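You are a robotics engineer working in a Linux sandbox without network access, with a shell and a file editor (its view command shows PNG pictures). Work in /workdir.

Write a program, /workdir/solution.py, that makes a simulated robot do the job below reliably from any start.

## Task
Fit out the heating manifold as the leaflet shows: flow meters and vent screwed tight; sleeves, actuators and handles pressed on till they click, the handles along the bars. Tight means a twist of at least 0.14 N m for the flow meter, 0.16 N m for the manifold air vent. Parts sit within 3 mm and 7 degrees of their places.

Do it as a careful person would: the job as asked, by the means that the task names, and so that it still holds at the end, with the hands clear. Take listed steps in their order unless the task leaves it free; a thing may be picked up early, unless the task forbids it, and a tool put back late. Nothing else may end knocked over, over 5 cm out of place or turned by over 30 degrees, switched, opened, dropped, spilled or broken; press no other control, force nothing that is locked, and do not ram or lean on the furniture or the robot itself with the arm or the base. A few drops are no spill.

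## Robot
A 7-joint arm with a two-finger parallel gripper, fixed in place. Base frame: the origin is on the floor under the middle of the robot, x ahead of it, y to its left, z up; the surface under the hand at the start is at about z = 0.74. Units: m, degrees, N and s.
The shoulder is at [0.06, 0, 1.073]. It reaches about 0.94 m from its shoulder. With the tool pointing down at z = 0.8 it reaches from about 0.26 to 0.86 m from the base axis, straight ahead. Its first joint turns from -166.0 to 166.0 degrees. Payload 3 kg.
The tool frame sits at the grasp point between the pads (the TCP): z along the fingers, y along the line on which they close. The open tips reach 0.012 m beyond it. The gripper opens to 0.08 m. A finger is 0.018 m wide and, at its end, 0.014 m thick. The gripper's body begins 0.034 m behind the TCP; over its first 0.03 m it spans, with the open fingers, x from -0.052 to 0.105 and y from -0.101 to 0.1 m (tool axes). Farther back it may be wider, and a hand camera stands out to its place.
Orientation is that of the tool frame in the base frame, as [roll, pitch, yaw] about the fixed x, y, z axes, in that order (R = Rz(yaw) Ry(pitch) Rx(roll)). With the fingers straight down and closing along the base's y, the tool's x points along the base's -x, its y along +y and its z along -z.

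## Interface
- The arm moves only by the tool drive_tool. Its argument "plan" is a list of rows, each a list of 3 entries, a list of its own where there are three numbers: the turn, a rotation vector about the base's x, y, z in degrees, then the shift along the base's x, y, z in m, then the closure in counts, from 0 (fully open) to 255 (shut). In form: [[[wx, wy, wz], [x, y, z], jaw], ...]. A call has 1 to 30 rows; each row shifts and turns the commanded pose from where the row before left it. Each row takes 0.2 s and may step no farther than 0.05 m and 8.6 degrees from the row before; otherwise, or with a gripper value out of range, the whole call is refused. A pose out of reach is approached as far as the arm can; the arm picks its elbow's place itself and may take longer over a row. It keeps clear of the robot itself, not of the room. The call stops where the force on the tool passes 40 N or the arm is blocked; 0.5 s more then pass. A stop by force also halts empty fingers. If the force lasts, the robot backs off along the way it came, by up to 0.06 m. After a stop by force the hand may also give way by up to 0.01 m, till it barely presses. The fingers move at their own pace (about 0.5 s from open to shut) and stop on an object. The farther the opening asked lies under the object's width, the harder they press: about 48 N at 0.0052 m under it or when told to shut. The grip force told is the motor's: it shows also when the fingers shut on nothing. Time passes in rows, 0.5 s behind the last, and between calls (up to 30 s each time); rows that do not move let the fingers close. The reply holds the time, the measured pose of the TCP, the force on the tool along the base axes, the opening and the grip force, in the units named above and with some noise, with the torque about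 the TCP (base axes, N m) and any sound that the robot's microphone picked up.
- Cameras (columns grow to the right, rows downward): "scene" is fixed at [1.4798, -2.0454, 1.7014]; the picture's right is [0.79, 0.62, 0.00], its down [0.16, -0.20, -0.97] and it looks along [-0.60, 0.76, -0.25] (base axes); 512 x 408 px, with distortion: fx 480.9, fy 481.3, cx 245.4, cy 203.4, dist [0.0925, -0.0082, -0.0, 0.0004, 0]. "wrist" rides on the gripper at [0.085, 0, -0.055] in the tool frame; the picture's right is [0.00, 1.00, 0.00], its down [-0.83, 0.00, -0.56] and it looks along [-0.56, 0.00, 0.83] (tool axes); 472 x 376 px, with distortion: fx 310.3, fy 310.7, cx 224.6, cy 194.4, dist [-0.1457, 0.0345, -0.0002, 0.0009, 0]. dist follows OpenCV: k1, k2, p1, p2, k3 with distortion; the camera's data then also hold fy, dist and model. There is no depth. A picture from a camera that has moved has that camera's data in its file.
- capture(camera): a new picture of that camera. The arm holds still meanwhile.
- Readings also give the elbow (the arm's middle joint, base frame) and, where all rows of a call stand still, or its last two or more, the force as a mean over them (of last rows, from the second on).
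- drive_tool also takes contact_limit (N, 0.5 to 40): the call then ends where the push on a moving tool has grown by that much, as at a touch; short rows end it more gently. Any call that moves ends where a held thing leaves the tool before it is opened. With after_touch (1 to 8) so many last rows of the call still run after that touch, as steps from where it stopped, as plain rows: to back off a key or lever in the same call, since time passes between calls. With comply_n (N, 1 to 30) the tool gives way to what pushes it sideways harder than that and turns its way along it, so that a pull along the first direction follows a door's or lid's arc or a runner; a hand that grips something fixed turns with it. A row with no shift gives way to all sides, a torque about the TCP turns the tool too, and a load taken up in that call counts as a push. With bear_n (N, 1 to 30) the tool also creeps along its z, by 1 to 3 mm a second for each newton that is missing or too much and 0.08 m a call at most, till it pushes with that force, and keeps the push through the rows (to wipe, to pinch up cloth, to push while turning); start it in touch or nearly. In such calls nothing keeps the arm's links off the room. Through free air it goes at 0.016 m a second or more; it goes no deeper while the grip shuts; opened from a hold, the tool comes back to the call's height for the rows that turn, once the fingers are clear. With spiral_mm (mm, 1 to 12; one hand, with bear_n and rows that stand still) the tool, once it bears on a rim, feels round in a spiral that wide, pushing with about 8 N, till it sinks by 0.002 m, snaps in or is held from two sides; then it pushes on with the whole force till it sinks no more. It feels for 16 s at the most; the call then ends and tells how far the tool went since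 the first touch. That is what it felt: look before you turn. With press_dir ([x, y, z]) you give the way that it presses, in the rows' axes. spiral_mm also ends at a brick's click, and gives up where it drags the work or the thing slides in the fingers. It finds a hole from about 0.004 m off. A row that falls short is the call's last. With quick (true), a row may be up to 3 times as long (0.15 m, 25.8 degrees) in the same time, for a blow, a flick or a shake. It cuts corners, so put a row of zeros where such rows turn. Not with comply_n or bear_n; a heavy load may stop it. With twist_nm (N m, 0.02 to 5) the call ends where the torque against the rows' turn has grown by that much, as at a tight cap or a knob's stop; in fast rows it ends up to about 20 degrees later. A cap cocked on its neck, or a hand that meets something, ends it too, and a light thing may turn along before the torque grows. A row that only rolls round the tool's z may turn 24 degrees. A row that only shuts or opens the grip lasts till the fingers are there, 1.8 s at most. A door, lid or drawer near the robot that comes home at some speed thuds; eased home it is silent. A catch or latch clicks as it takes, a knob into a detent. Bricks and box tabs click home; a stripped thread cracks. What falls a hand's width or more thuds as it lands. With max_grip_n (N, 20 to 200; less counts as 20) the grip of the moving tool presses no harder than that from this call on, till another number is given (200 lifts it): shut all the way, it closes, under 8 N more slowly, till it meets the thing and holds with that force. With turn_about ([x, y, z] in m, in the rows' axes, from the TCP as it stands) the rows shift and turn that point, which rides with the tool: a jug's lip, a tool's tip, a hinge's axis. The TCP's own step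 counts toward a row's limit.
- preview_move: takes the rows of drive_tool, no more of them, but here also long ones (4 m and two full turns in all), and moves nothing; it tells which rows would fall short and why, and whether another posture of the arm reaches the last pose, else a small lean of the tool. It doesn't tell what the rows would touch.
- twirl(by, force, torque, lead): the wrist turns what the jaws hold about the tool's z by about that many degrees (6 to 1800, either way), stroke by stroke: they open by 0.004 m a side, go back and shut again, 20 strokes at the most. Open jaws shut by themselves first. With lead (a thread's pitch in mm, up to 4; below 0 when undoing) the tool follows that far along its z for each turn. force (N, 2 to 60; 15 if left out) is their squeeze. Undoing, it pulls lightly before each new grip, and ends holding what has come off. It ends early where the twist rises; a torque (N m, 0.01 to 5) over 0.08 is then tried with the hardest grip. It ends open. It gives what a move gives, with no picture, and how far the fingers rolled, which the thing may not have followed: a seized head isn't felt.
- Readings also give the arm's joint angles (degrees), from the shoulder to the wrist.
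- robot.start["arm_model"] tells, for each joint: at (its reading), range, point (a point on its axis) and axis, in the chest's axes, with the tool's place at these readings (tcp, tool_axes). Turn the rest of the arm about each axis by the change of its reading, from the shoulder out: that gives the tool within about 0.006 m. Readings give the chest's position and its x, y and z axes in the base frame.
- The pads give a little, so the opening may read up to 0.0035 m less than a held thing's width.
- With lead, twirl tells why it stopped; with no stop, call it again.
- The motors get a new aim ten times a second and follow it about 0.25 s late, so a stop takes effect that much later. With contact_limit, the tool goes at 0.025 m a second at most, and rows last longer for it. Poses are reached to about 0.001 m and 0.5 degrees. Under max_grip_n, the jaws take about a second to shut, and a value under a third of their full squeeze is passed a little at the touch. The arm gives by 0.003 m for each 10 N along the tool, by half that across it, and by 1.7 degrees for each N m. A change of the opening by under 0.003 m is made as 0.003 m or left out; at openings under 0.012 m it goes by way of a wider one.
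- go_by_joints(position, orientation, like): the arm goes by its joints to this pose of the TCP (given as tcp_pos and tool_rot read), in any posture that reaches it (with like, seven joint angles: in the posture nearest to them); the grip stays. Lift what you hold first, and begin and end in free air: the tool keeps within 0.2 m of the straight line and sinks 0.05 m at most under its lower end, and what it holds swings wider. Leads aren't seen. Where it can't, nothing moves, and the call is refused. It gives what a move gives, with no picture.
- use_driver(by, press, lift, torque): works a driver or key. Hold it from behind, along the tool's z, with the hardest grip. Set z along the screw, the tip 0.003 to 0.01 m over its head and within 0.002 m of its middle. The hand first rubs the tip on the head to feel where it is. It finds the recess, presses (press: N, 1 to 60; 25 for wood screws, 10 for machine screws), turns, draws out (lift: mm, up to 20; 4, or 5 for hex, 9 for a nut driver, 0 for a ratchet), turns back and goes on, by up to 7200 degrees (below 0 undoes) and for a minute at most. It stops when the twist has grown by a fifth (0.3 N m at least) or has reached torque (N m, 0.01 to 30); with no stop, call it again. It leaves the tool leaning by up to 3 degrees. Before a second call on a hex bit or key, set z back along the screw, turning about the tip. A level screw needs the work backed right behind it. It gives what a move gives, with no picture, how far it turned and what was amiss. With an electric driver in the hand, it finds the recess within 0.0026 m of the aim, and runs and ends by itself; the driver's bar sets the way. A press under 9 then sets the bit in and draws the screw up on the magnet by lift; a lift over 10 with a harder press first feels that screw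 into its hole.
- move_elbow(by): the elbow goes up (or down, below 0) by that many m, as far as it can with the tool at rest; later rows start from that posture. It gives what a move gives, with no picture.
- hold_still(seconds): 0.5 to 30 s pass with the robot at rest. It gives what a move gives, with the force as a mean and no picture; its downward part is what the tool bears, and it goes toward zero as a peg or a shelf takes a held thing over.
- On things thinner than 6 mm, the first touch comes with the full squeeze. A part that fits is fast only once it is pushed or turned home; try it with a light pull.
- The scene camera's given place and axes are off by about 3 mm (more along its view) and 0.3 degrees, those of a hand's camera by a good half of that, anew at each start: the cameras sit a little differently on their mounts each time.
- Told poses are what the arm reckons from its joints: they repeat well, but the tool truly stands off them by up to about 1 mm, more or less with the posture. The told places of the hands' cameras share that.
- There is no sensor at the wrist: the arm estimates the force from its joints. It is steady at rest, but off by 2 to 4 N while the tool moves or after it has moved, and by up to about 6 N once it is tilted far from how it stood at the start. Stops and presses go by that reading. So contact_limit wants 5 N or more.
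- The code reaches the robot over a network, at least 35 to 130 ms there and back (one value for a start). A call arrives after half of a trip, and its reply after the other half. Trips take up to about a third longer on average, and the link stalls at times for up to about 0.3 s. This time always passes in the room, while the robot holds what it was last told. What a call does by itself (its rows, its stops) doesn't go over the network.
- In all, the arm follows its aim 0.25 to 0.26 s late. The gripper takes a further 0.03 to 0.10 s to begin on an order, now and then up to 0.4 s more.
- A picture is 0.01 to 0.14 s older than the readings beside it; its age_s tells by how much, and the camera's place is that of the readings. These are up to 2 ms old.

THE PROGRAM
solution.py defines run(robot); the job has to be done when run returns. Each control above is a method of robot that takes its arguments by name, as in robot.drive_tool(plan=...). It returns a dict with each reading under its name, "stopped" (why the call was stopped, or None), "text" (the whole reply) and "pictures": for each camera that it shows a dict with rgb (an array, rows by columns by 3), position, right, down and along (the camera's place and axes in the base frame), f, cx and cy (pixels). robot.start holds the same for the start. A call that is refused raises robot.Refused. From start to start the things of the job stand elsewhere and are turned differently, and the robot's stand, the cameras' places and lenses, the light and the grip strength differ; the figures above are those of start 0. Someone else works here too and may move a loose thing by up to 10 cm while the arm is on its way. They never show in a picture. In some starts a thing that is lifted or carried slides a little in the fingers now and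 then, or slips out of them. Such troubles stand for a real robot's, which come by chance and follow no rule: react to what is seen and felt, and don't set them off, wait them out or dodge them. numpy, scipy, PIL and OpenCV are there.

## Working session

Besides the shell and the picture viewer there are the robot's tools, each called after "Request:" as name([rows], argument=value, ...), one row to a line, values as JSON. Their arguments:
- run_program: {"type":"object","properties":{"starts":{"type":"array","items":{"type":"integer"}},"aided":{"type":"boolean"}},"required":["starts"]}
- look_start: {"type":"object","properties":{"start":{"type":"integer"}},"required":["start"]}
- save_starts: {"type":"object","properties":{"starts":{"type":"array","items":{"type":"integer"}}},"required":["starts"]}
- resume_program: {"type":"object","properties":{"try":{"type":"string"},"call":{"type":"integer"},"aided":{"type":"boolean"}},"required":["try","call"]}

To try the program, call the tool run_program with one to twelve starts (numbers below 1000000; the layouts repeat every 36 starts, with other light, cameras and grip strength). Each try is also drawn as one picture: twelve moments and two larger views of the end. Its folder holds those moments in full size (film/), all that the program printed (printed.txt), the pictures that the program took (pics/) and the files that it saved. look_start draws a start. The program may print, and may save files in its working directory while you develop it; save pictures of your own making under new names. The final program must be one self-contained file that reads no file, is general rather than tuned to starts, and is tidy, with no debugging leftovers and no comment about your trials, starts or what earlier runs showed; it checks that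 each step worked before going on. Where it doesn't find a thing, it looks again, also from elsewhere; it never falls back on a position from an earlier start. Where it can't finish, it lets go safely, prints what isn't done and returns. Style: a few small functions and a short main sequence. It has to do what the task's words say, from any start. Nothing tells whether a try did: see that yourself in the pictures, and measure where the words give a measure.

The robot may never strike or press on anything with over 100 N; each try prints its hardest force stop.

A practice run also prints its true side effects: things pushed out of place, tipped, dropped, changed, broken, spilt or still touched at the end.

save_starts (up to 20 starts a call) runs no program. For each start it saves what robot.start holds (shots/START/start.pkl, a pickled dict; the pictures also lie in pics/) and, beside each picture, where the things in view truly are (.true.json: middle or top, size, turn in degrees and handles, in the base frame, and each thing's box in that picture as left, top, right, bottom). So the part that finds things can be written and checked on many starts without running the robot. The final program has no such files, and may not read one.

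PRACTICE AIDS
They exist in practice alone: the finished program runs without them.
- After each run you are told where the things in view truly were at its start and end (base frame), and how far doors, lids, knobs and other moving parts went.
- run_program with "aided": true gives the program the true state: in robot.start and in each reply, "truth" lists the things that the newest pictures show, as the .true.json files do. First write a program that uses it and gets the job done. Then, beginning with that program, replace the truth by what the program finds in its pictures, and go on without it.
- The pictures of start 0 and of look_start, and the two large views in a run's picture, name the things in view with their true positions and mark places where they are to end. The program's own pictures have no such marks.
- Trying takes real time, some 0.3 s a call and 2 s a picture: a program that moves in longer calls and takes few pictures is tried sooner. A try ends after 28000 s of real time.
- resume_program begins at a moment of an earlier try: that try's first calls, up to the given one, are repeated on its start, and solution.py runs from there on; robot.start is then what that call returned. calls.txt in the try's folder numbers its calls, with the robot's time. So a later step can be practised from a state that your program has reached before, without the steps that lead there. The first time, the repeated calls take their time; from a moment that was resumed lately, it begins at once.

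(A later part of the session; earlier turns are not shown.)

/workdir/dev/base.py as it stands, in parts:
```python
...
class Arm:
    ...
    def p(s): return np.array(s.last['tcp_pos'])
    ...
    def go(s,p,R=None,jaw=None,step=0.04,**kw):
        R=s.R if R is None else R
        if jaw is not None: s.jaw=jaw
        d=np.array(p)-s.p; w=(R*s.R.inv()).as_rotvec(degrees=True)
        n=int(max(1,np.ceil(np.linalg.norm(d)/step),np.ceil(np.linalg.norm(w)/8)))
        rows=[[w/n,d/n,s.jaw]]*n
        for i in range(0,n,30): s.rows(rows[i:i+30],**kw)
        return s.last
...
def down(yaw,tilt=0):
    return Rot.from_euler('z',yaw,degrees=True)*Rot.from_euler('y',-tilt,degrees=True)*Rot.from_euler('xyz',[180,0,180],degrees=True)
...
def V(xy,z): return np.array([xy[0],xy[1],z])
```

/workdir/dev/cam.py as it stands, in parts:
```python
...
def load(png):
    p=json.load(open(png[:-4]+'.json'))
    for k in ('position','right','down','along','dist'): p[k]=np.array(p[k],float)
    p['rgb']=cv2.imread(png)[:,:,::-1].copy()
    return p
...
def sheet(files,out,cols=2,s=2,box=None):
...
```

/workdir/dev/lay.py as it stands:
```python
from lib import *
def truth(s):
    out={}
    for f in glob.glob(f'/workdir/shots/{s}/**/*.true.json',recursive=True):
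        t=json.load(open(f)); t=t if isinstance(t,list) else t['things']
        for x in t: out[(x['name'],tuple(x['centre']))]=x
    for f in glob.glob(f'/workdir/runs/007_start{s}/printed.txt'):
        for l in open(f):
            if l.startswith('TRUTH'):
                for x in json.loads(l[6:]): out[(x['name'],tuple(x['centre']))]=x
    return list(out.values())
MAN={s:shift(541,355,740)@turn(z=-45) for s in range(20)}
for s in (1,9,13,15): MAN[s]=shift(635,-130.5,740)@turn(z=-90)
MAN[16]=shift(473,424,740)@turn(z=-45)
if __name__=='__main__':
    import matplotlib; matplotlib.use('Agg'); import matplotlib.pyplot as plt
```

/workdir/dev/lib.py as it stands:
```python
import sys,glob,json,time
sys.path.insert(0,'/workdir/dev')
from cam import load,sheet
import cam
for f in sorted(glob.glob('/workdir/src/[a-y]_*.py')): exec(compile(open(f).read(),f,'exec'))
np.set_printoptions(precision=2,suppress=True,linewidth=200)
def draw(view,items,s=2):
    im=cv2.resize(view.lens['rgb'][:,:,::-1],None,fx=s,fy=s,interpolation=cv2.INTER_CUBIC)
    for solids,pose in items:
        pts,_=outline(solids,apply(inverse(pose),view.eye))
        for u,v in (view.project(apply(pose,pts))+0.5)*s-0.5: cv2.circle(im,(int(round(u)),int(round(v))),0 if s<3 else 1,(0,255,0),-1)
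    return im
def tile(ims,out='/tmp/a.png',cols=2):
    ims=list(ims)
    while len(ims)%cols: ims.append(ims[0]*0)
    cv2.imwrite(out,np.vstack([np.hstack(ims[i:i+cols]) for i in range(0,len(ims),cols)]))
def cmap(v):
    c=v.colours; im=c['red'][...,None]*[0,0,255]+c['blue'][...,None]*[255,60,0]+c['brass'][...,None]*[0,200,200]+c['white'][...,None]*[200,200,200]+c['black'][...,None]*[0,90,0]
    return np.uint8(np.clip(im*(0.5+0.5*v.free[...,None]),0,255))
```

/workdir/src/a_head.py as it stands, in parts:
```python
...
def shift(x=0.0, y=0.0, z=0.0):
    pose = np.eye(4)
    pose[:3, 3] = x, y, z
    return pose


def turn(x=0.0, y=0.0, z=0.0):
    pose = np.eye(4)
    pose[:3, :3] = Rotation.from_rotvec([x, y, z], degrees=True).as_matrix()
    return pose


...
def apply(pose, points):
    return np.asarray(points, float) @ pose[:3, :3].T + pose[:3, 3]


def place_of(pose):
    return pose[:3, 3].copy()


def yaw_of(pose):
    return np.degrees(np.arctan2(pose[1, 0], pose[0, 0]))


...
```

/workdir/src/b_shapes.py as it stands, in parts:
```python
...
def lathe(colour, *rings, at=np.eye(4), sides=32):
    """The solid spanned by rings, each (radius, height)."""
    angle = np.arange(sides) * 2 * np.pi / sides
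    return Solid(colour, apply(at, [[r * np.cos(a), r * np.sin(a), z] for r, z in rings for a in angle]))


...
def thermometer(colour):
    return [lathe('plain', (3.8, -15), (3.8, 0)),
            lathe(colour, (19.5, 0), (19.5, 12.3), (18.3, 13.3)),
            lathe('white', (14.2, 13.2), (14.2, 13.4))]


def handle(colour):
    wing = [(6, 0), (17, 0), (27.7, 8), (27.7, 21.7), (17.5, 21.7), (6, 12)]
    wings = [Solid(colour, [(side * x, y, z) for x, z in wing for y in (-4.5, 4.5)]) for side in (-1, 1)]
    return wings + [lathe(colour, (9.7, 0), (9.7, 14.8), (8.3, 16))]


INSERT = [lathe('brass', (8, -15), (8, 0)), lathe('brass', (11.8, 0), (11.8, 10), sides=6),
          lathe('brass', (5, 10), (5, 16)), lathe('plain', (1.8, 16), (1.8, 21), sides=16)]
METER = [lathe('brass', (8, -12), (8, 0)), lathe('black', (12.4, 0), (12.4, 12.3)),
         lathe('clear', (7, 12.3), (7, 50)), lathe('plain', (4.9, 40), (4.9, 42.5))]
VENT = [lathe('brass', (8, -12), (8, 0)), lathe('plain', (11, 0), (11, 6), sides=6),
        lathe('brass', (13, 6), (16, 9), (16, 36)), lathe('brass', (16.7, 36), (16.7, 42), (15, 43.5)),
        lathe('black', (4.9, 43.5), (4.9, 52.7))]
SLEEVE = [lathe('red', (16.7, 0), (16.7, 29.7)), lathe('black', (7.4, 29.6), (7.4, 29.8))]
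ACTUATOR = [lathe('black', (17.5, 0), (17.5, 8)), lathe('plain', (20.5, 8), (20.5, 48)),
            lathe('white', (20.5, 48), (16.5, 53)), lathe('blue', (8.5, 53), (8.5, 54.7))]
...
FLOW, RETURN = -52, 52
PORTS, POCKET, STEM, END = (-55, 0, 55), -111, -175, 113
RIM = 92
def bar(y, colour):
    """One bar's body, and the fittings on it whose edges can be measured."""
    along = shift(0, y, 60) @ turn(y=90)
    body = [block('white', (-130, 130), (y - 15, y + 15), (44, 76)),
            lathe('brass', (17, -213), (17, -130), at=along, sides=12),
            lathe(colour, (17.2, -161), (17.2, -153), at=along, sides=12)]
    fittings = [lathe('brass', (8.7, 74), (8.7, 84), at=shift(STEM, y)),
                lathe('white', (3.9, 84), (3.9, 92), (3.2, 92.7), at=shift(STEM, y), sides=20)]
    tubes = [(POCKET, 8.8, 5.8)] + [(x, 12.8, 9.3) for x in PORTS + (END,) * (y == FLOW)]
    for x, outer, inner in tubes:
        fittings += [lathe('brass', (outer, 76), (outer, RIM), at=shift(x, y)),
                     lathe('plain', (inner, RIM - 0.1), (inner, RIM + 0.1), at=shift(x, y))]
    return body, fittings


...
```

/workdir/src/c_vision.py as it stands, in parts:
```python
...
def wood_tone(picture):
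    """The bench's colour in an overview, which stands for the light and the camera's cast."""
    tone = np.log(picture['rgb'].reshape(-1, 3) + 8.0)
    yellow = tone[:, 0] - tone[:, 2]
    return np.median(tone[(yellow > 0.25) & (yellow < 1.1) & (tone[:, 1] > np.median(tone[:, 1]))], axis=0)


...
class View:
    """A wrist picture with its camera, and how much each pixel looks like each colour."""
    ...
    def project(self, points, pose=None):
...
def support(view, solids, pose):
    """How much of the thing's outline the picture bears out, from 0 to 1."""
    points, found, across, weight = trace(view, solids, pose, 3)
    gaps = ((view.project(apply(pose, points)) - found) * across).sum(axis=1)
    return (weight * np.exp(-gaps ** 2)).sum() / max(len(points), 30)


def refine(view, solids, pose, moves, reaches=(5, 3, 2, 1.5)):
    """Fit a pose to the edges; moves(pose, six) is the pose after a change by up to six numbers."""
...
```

View /tmp/a.png

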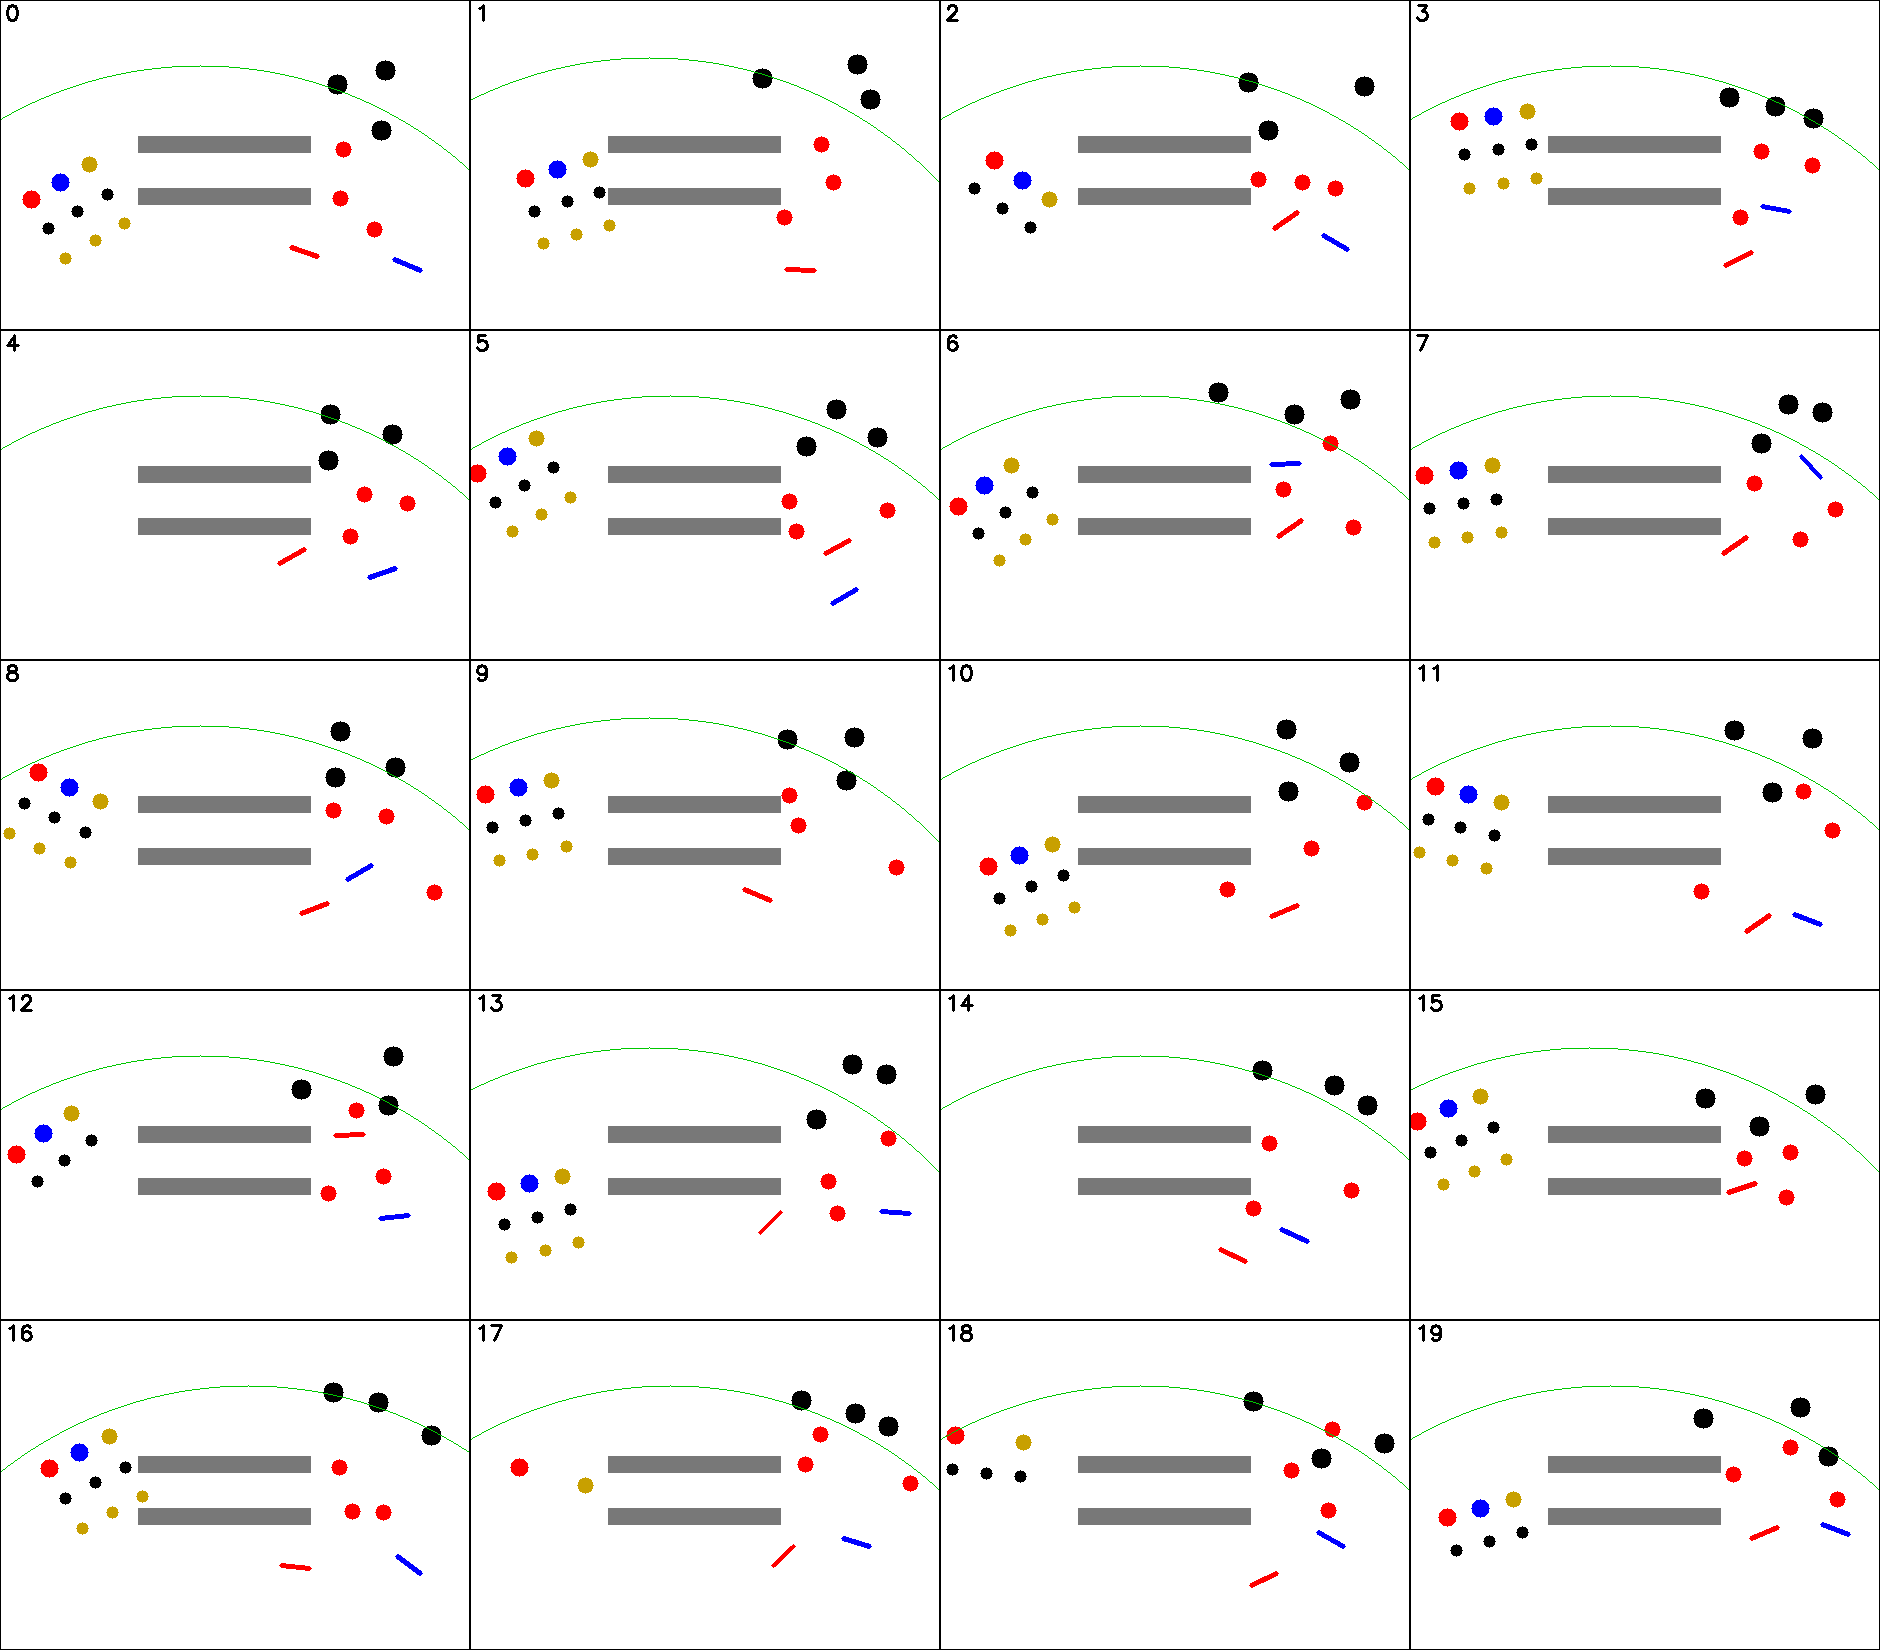

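```bash
cd /workdir && ls runs/005_start15/film runs/006_start15/film; tail -5 runs/005_start15/calls.txt | cut -c1-200; grep -i -h board -r shots/4/*/*.true.json shots/4/*.true.json 2>/dev/null | head -c 600; python3 - <<'EOF'
import sys; sys.path.insert(0,'dev')
from lay import *
for s in range(20):
    print(s,[t for t in truth(s) if not any(k in t['name'] for k in ('insert','meter','vent','sleeve','actuator','handle'))])
fs=sorted(glob.glob('runs/006_start15/film/*'))
print(cv2.imread(fs[0]).shape)
tile([cv2.imread(f) for f in fs[:12:2]],cols=3)
EOF
```

```text
runs/005_start15/film:
00_0s.png
01_6s.png
02_11s.png
03_17s.png
04_22s.png
05_28s.png
06_28s.png
07_34s.png
08_39s.png
09_44s.png
10_66s.png
11_66s.png

runs/006_start15/film:
00_0s.png
01_11s.png
02_22s.png
03_34s.png
04_44s.png
05_121s.png
06_141s.png
07_221s.png
08_247s.png
09_275s.png
10_307s.png
11_332s.png
53 46.5 s capture
54 47.7 s drive_tool
55 47.7 s capture
56 66.0 s twirl
57 66.0 s capture
{"time_s": 0.0, "things": [{"name": "valve actuator", "centre": [0.715, 0.293, 0.767], "size": [0.041, 0.041, 0.055], "yaw": -16.0, "tilt": 0, "foot_top_z": [0.74, 0.795]}, {"name": "locking sleeve", "centre": [0.638, 0.154, 0.755], "size": [0.034, 0.034, 0.03], "yaw": -29.0, "tilt": 0, "foot_top_z": [0.74, 0.77]}, {"name": "valve actuator", "centre": [0.784, 0.355, 0.767], "size": [0.041, 0.041, 0.055], "yaw": -68.0, "tilt": 0, "foot_top_z": [0.74, 0.795]}, {"name": "locking sleeve", "centre": [0.718, 0.194, 0.755], "size": [0.034, 0.034, 0.03], "yaw": -41.0, "tilt": 0, "foot_top_z": [0.74, 00 []
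1 []
2 []
3 []
4 [{'name': 'drilled parts board', 'centre': [0.196, 0.554, 0.749], 'size': [0.2, 0.2, 0.018], 'yaw': -37.0, 'tilt': 0, 'foot_top_z': [0.74, 0.758], 'box': [400, 70, 420, 76]}]
5 []
6 []
7 []
8 []
9 []
10 []
11 []
12 []
13 []
14 []
15 []
16 []
17 []
18 []
19 []
(400, 640, 3)
```

View /tmp/a.png

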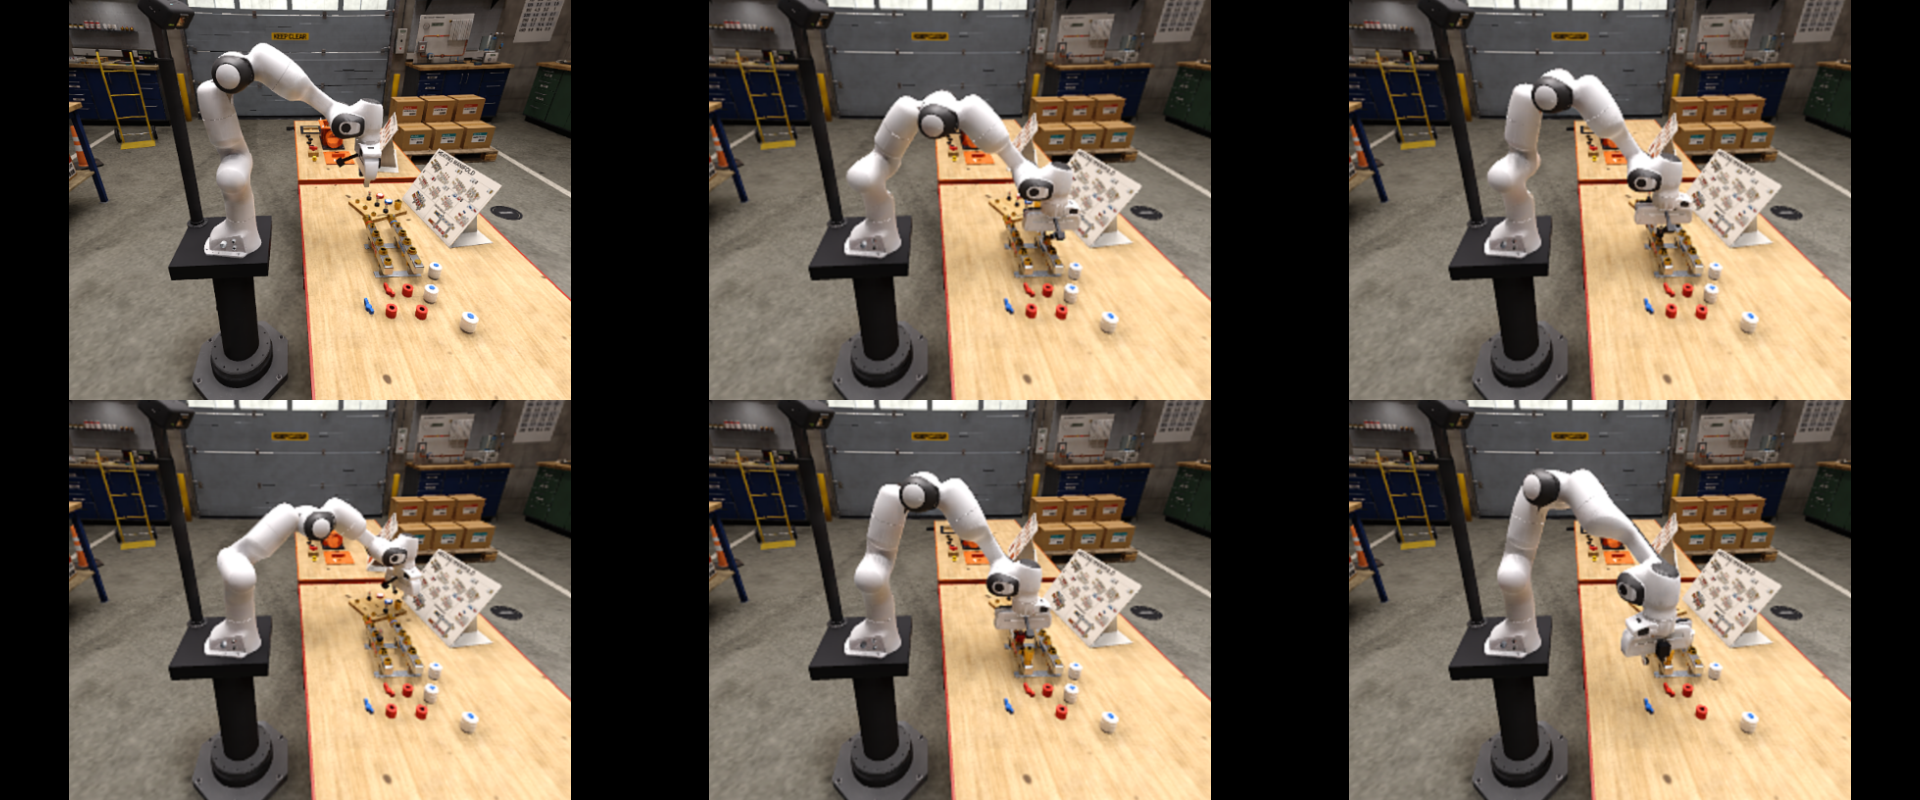

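```bash
cd /workdir && cp dev/base.py solution.py && cat >> solution.py <<'EOF'
def run(robot):
    a=Arm(robot); a.jaw=0
    a.go(V(a.p,0.93))
    M=np.array([0.583,-0.1305])
    def probe(yaw,x,y,depth,jaw_=0):
        R=down(yaw); p=M-R.apply([x/1000,y/1000,0])[:2]
        a.go(V(p,0.90),R,jaw_); a.go(V(p,0.853),R); 
        a.go(V(p,0.882-depth/1000),R,step=0.004,contact_limit=5)
        z=(0.882-a.p[2])*1000
        print(x,y,'%.1f'%z,'hit' if a.last['stopped'] else 'free',np.round(a.last['wrist_force'],0))
        a.go(V(a.p,0.90),R)
    for x,y,d in [(0,0,45),(-20,0,48),(-27,0,48),(-33,0,66),(-38,0,66),(-44,0,66),(-52,0,66),(-30,50,60),(-36,50,66),(-27,90,50),(-33,90,66)]:
        if x==0: probe(90,x,y,d)
        else: probe(0,x,y,d)
    for x,y,d in [(0,-60,60),(0,-85,60),(0,-97,66),(0,-103,66),(0,-110,66)]: probe(90,x,y,d,255)
    for x,y,d in [(27,0,48),(33,0,66),(40,0,66),(50,0,66),(60,0,66),(70,0,66),(80,0,66),(90,0,66),(100,0,66),(110,0,66),(85,15,66),(85,24,66),(85,32,66),(85,45,66),(85,-24,66),(85,-32,66),(60,20,66)]: probe(180,x,y,d)
EOF
```

```text
(no output)
```

Request:
resume_program(try="005_start15", call=57)

```text
start 15: the program ran to its end; ended at 236 s after 133 calls; force stops 0; side effects: none; picture: runs/008_start15/film.png
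truly, at the start (base frame, m): valve insert middle [0.586, 0.293, 0.761], turned -68.0 degrees; valve insert middle [0.612, 0.23, 0.761], turned -51.0 degrees; valve insert middle [0.637, 0.167, 0.761], turned -34.0 degrees; red thermometer middle [0.712, 0.345, 0.757], turned -68.0 degrees; blue thermometer middle [0.738, 0.282, 0.757], turned -68.0 degrees; valve actuator middle [0.759, -0.232, 0.767], turned -120.0 degrees; flow meter middle [0.649, 0.319, 0.777], turned -68.0 degrees; locking sleeve middle [0.638, -0.31, 0.755], turned -90.0 degrees; valve actuator middle [0.702, -0.339, 0.767], turned -124.0 degrees; flow meter middle [0.675, 0.256, 0.777], turned -68.0 degrees; locking sleeve middle [0.56, -0.394, 0.755], turned -72.0 degrees; valve actuator middle [0.766, -0.452, 0.767], turned -59.0 degrees; flow meter middle [0.7, 0.193, 0.777], turned -68.0 degrees; locking sleeve middle [0.65, -0.402, 0.755], turned -85.0 degrees; manifold air vent middle [0.763, 0.219, 0.778], turned -68.0 degrees; red butterfly handle middle [0.579, -0.304, 0.751], turned -73.0 degrees
truly, at the end (base frame, m): valve insert middle [0.687, -0.131, 0.835], turned 30.0 degrees; red thermometer middle [0.712, 0.345, 0.757], turned -68.0 degrees; valve actuator middle [0.759, -0.232, 0.767], turned -120.0 degrees; locking sleeve middle [0.638, -0.31, 0.755], turned -90.0 degrees; valve actuator middle [0.702, -0.339, 0.767], turned -124.0 degrees; flow meter middle [0.583, -0.13, 0.854], turned 1.0 degrees; locking sleeve middle [0.56, -0.394, 0.755], turned -72.0 degrees; valve actuator middle [0.766, -0.452, 0.767], turned -59.0 degrees; flow meter middle [0.7, 0.193, 0.777], turned -68.0 degrees; locking sleeve middle [0.65, -0.402, 0.755], turned -85.0 degrees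; manifold air vent middle [0.763, 0.219, 0.778], turned -68.0 degrees; red butterfly handle middle [0.579, -0.304, 0.751], turned -73.0 degrees; blue butterfly handle middle [0.495, -0.371, 0.751], turned -78.0 degrees; drilled parts board middle [0.675, 0.256, 0.749], turned -68.0 degrees
0 0 31.1 hit [-2. -0. -0.]
-20 0 31.8 hit [-2.  0.  1.]
-27 0 41.9 hit [-2. -0.  1.]
-33 0 42.0 hit [-4.  1.  3.]
-38 0 41.9 hit [-1. -1.  0.]
-44 0 41.8 hit [-1. -0.  0.]
-52 0 42.0 hit [-1.  1. -1.]
-30 50 60.5 free [ 0.  1. -1.]
-36 50 66.7 free [-2. -1. -0.]
-27 90 51.0 free [0. 0. 1.]
-33 90 65.3 free [-1. -0. -0.]
0 -60 31.2 hit [-3. -1.  1.]
0 -85 31.1 hit [-2. -1. -1.]
0 -97 31.5 hit [-3.  0.  1.]
0 -103 36.5 hit [-1. -0. -1.]
0 -110 65.8 free [-1. -0.  0.]
27 0 47.9 free [-1. -1.  1.]
33 0 65.3 free [-1. -1.  1.]
40 0 66.1 free [-0. -1. -0.]
50 0 66.3 free [-2. -2.  0.]
60 0 65.6 free [-2. -1. -0.]
70 0 64.8 free [1. 0. 2.]
80 0 53.3 hit [-2. -1. -1.]
90 0 46.9 hit [-2. -0.  0.]
100 0 46.3 hit [-1. -1. -1.]
110 0 58.4 hit [-2. -1.  1.]
85 15 52.0 hit [-2. -1. -0.]
85 24 66.4 free [-0. -1. -0.]
85 32 66.2 free [-3. -1.  0.]
85 45 66.6 free [-1. -0.  1.]
85 -24 64.9 free [-2.  1. -0.]
85 -32 66.6 free [-2. -0. -1.]
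60 20 65.3 free [-3. -1.  0.]
```

```bash
cd /workdir && python3 - <<'EOF'
import re
s=open('src/b_shapes.py').read()
s=s.replace("(-55, 0, 55), -111, -175, 113","(-55, 0, 55), -112, -175, 113")
s=s.replace("""    fittings = [lathe('brass', (8.7, 74), (8.7, 84), at=shift(STEM, y)),
                lathe('white', (3.9, 84), (3.9, 92), (3.2, 92.7), at=shift(STEM, y), sides=20)]
    tubes = [(POCKET, 8.8, 5.8)] + [(x, 12.8, 9.3) for x in PORTS + (END,) * (y == FLOW)]
""","""    fittings = [lathe('brass', (8.8, 74), (8.8, 83.8), at=shift(STEM, y)),
                lathe('white', (4, 83.8), (4, RIM), at=shift(STEM, y), sides=20)]
    fittings += [lathe('brass', (16.3, 76), (16.3, 79.3), at=shift(x, y)) for x in PORTS]
    tubes = [(POCKET, 8.8, 5.8)] + [(x, 12.8, 9.6) for x in PORTS + (END,) * (y == FLOW)]
""")
open('src/b_shapes.py','w').write(s)
EOF
cat >> dev/lib.py <<'EOF'
def zoom(v,items,at,half=55,s=4):
    c=np.round(v.project([at])[0]).astype(int); c=np.clip(c,0,[471,375])
    im=draw(v,items,s); b=half*s; im=cv2.copyMakeBorder(im,b,b,b,b,cv2.BORDER_CONSTANT)
    return im[c[1]*s:c[1]*s+2*b,c[0]*s:c[0]*s+2*b].copy()
EOF
cat > dev/t3.py <<'EOF'
from lib import *
L=lambda r,n: load(f'runs/{r}_start15/pics/{n:03d}_wrist.png')
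w=wood_tone(L('004',45)); m=np.array([0.2,0.3,-0.7,0,0,0])
P=lambda x,y,z,a: shift(x,y,z)@turn(z=a)
ims=[]
for S,pose,ids in [(INSERT,P(612,230,758,-51),[('004',30),('004',32),('005',8),('004',40)]),(METER,P(675,256,758,-68),[('004',30),('004',34),('004',36),('005',40)]),(VENT,P(763,219,758,-68),[('004',30),('004',36),('004',15),('005',52)]),(thermometer('blue'),P(738,282,758,-68),[('004',30),('004',36),('004',34),('005',52)])]:
    for i in ids:
        v=View(L(*i),80,m,w); p=refine(v,S,pose,slide,(3,2,1.5)); print(i,place_of(p)-place_of(pose),'%.1f'%(yaw_of(p)-yaw_of(pose)),'%.2f'%support(v,S,p))
        im=zoom(v,[(S,p)],apply(p,[0,0,max(s.corners[:,2].max() for s in S)/2]),44,5); ims.append(im)
tile(ims,cols=4)
EOF
python3 dev/t3.py
```

```text
('004', 30) [-0.47 -0.24  0.  ] 7.1 0.48
('004', 32) [0.42 0.42 0.  ] 2.6 0.33
('005', 8) [0.46 0.54 0.  ] 5.7 0.40
('004', 40) [0.76 0.68 0.  ] 16.5 0.39
('004', 30) [-0.4  -0.08  0.  ] -5.6 0.75
('004', 34) [ 0.27 -0.24  0.  ] 5.2 0.54
('004', 36) [0.68 0.13 0.  ] 7.2 0.52
('005', 40) [0.41 0.28 0.  ] 5.1 0.53
('004', 30) [-0.18 -0.5   0.  ] 36.6 0.47
('004', 36) [ 1.33 -0.44  0.  ] 4.1 0.52
('004', 15) [ 0.83 -0.35  0.  ] -8.0 0.48
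('005', 52) [ 1.1  -0.42  0.  ] -5.4 0.54
('004', 30) [-0.29 -0.56  0.  ] 0.4 0.66
('004', 36) [ 0.91 -0.24  0.  ] -0.5 0.73
('004', 34) [ 0.36 -0.82  0.  ] -3.2 0.73
('005', 52) [ 0.54 -0.32  0.  ] 0.4 0.68
```

View /tmp/a.png

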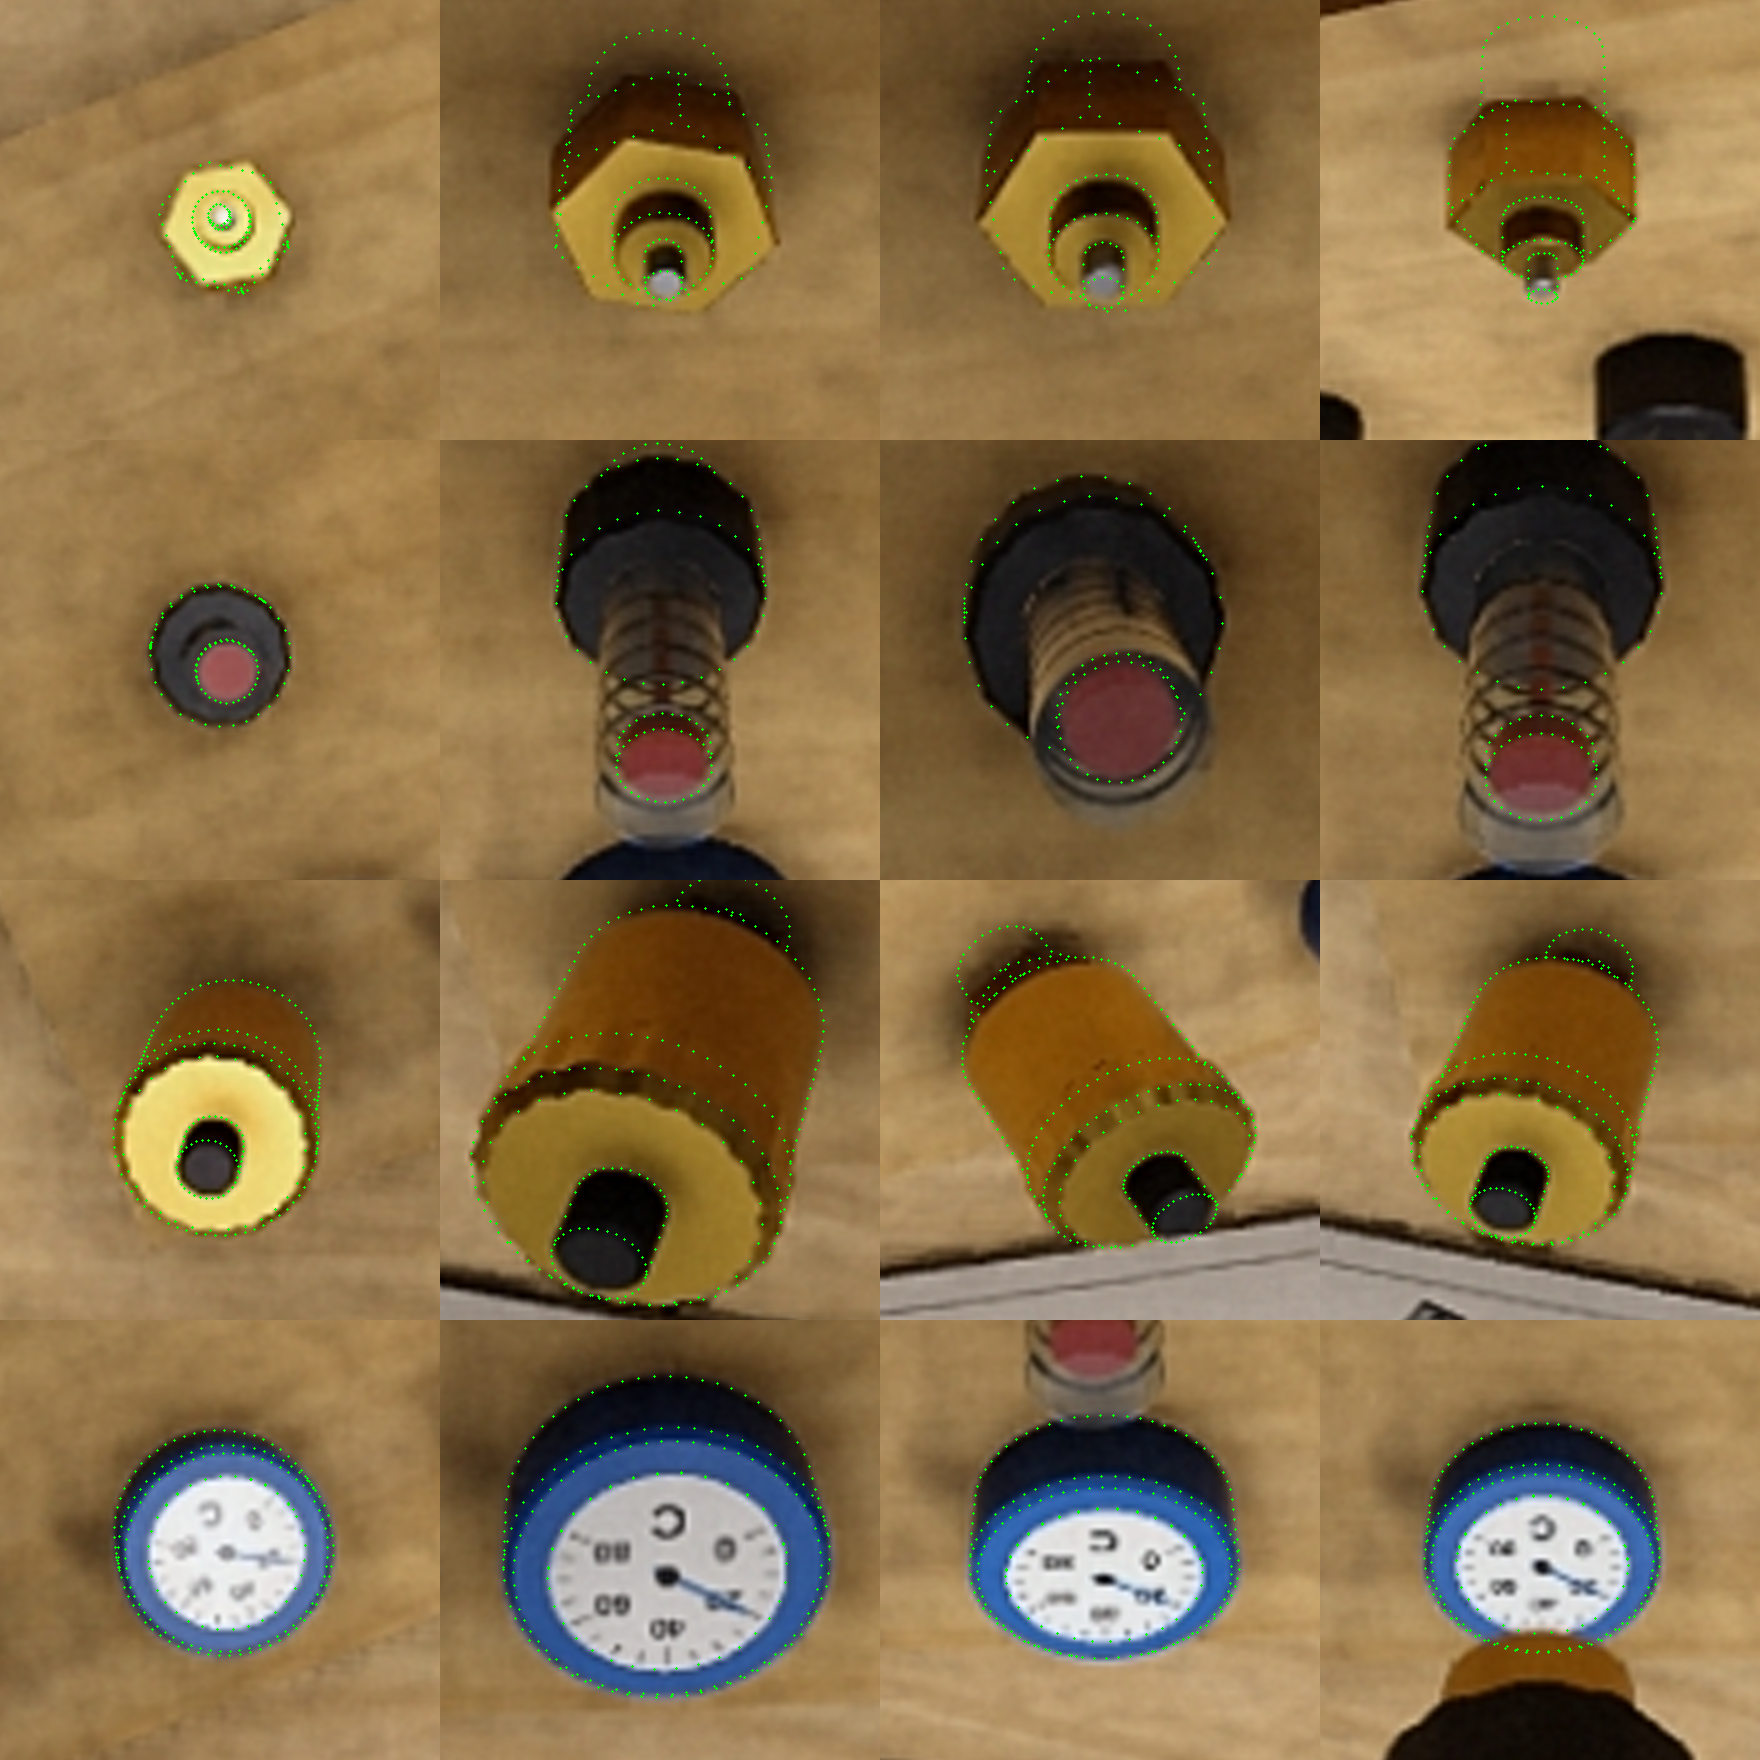

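```bash
cd /workdir && python3 - <<'EOF'
s=open('src/b_shapes.py').read()
s=s.replace("lathe('brass', (11.8, 0), (11.8, 10), sides=6),","lathe('brass', (11.7, 0), (11.7, 10), at=turn(z=30), sides=6),")
open('src/b_shapes.py','w').write(s)
EOF
cat > dev/t3.py <<'EOF'
from lib import *
L=lambda r,n: load(f'runs/{r}_start15/pics/{n:03d}_wrist.png')
w=wood_tone(L('004',45)); m=np.array([0.2,0.3,-0.7,0,0,0])
P=lambda x,y,z,a: shift(x,y,z)@turn(z=a)
ims=[]
for S,pose,ids in [(SLEEVE,P(638,-310,740,-51),[('004',45),('004',47),('004',50),('004',52)]),(ACTUATOR,P(702,-339,740,-68),[('004',45),('004',47),('004',50),('004',52)]),(handle('red'),P(579,-304,740,-73),[('004',45),('004',47),('004',50),('004',52)])]:
    for i in ids:
        v=View(L(*i),80,m,w); p=refine(v,S,pose,slide,(3,2,1.5)); print(i,place_of(p)-place_of(pose),'%.1f'%(yaw_of(p)-yaw_of(pose)),'%.2f'%support(v,S,p))
        im=zoom(v,[(S,p)],apply(p,[0,0,max(s.corners[:,2].max() for s in S)/2]),55,4); ims.append(im)
tile(ims,cols=4)
EOF
python3 dev/t3.py; cp /tmp/a.png /tmp/b.png; ls runs/006_start15/pics/*wrist.png | wc -l; ls runs/006_start15/pics/*wrist.png | xargs -n1 basename | cut -c1-3 | tr '\n' ' '
```

```text
('004', 45) [ 0.77 -0.41  0.  ] -8.7 0.67
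('004', 47) [-0.03 -0.5   0.  ] 6.7 0.77
('004', 50) [ 0.48 -0.16  0.  ] -5.7 0.74
('004', 52) [ 0.3  -0.63  0.  ] -32.2 0.71
('004', 45) [-0.34 -0.03  0.  ] 0.1 0.60
('004', 47) [-2.34  0.2   0.  ] 32.6 0.49
('004', 50) [-0.97  0.38  0.  ] 8.0 0.54
('004', 52) [-1.99 -0.06  0.  ] -11.7 0.49
('004', 45) [-0.08 -0.06  0.  ] 0.9 0.62
('004', 47) [-0.96  0.26  0.  ] 0.1 0.62
('004', 50) [-0.07  0.44  0.  ] 0.2 0.62
('004', 52) [-0.42  0.28  0.  ] 0.5 0.64
44
067 070 073 079 088 091 093 095 098 101 104 113 116 118 120 123 125 127 130 133 142 145 147 149 151 154 156 159 162 171 174 176 178 180 183 187 195 198 200 203 205 207 209 212 
```

View /tmp/b.png

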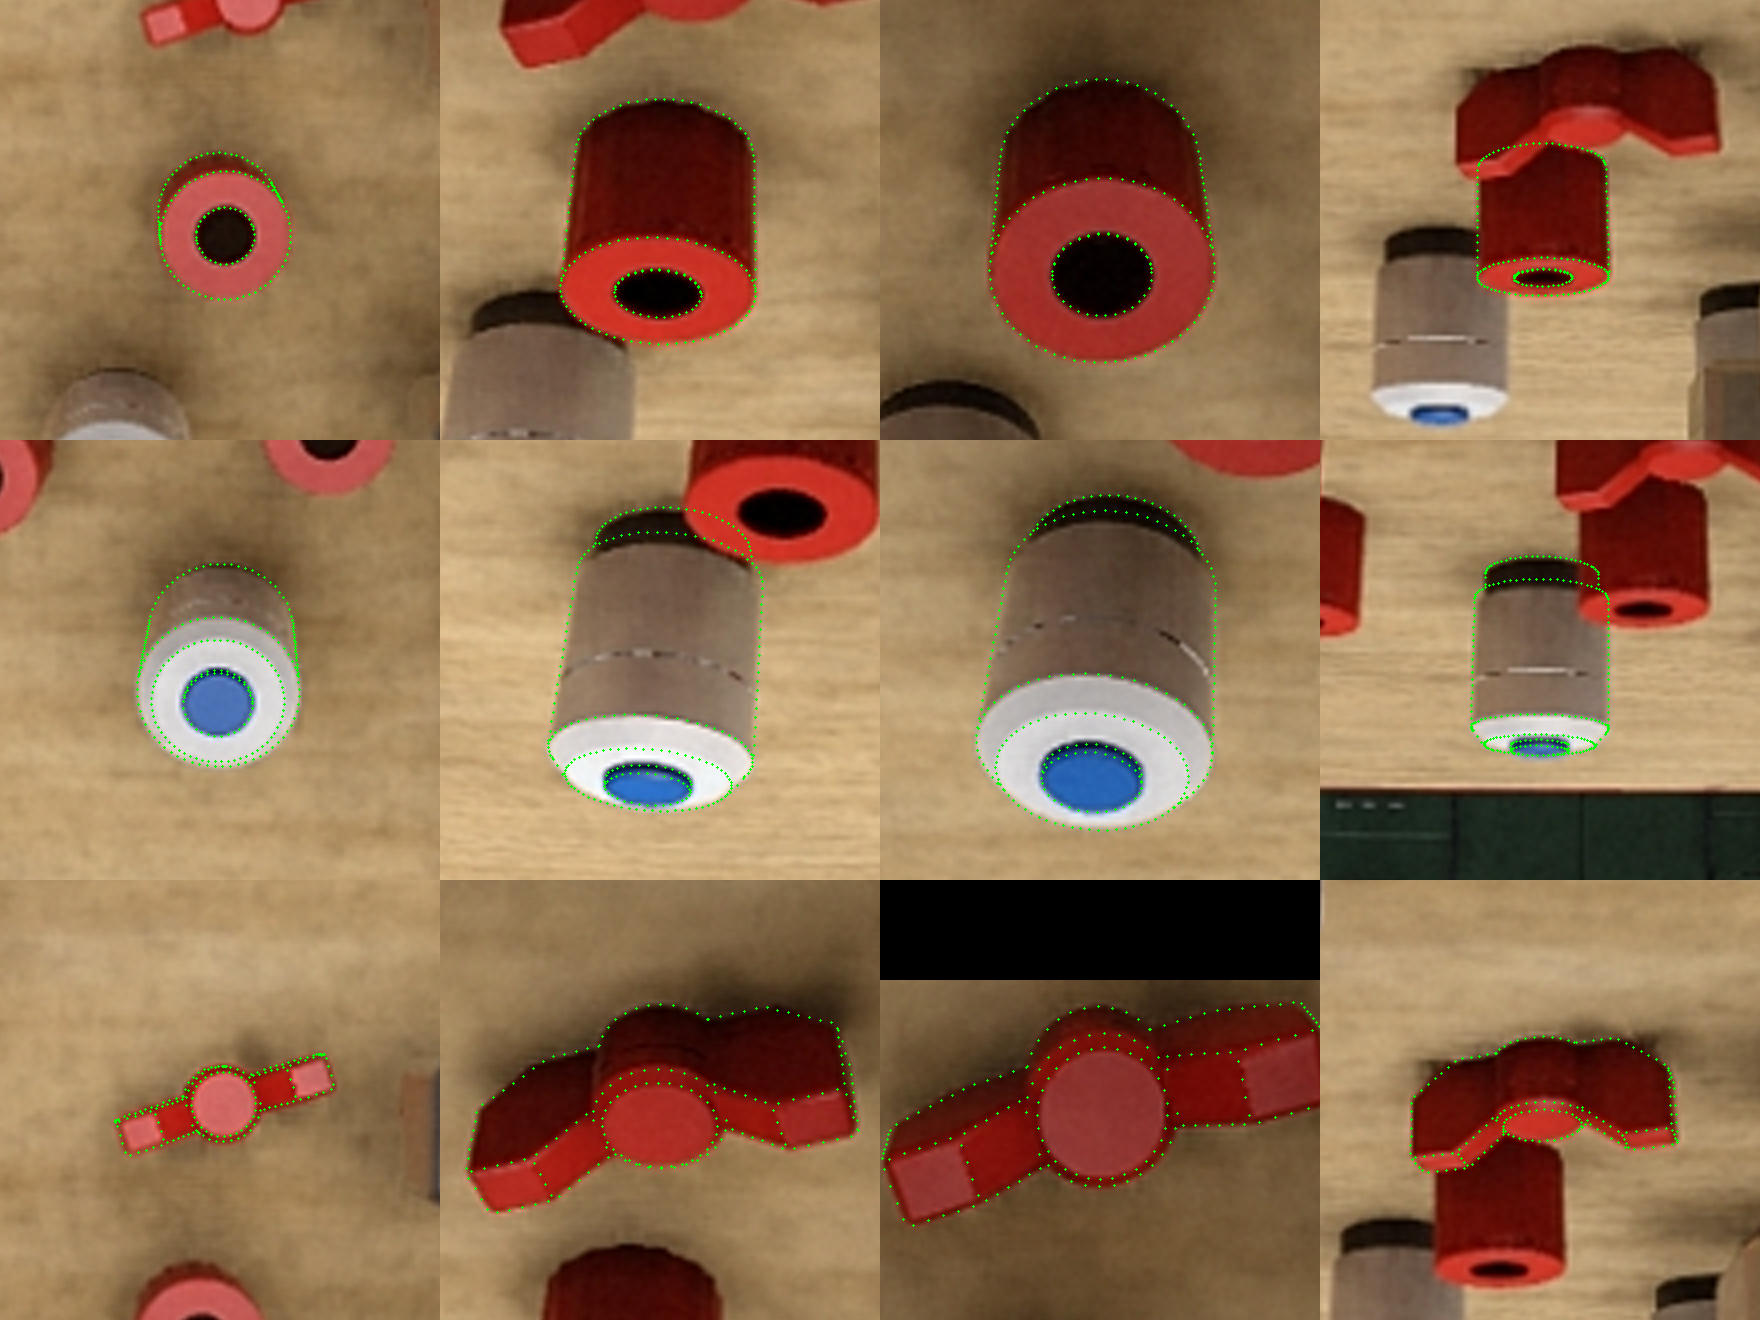

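```bash
cd /workdir && python3 - <<'EOF'
import sys; sys.path.insert(0,'dev')
from cam import *
fs=[f'runs/005_start15/pics/{n:03d}_wrist.png' for n in (19,26,52,59)]+[f'runs/006_start15/pics/{n:03d}_wrist.png' for n in (79,88,113,116,142,145,171,174,195,198,203,212)]
sheet(fs,'/tmp/a.png',4,1)
EOF
```

```text
(no output)
```

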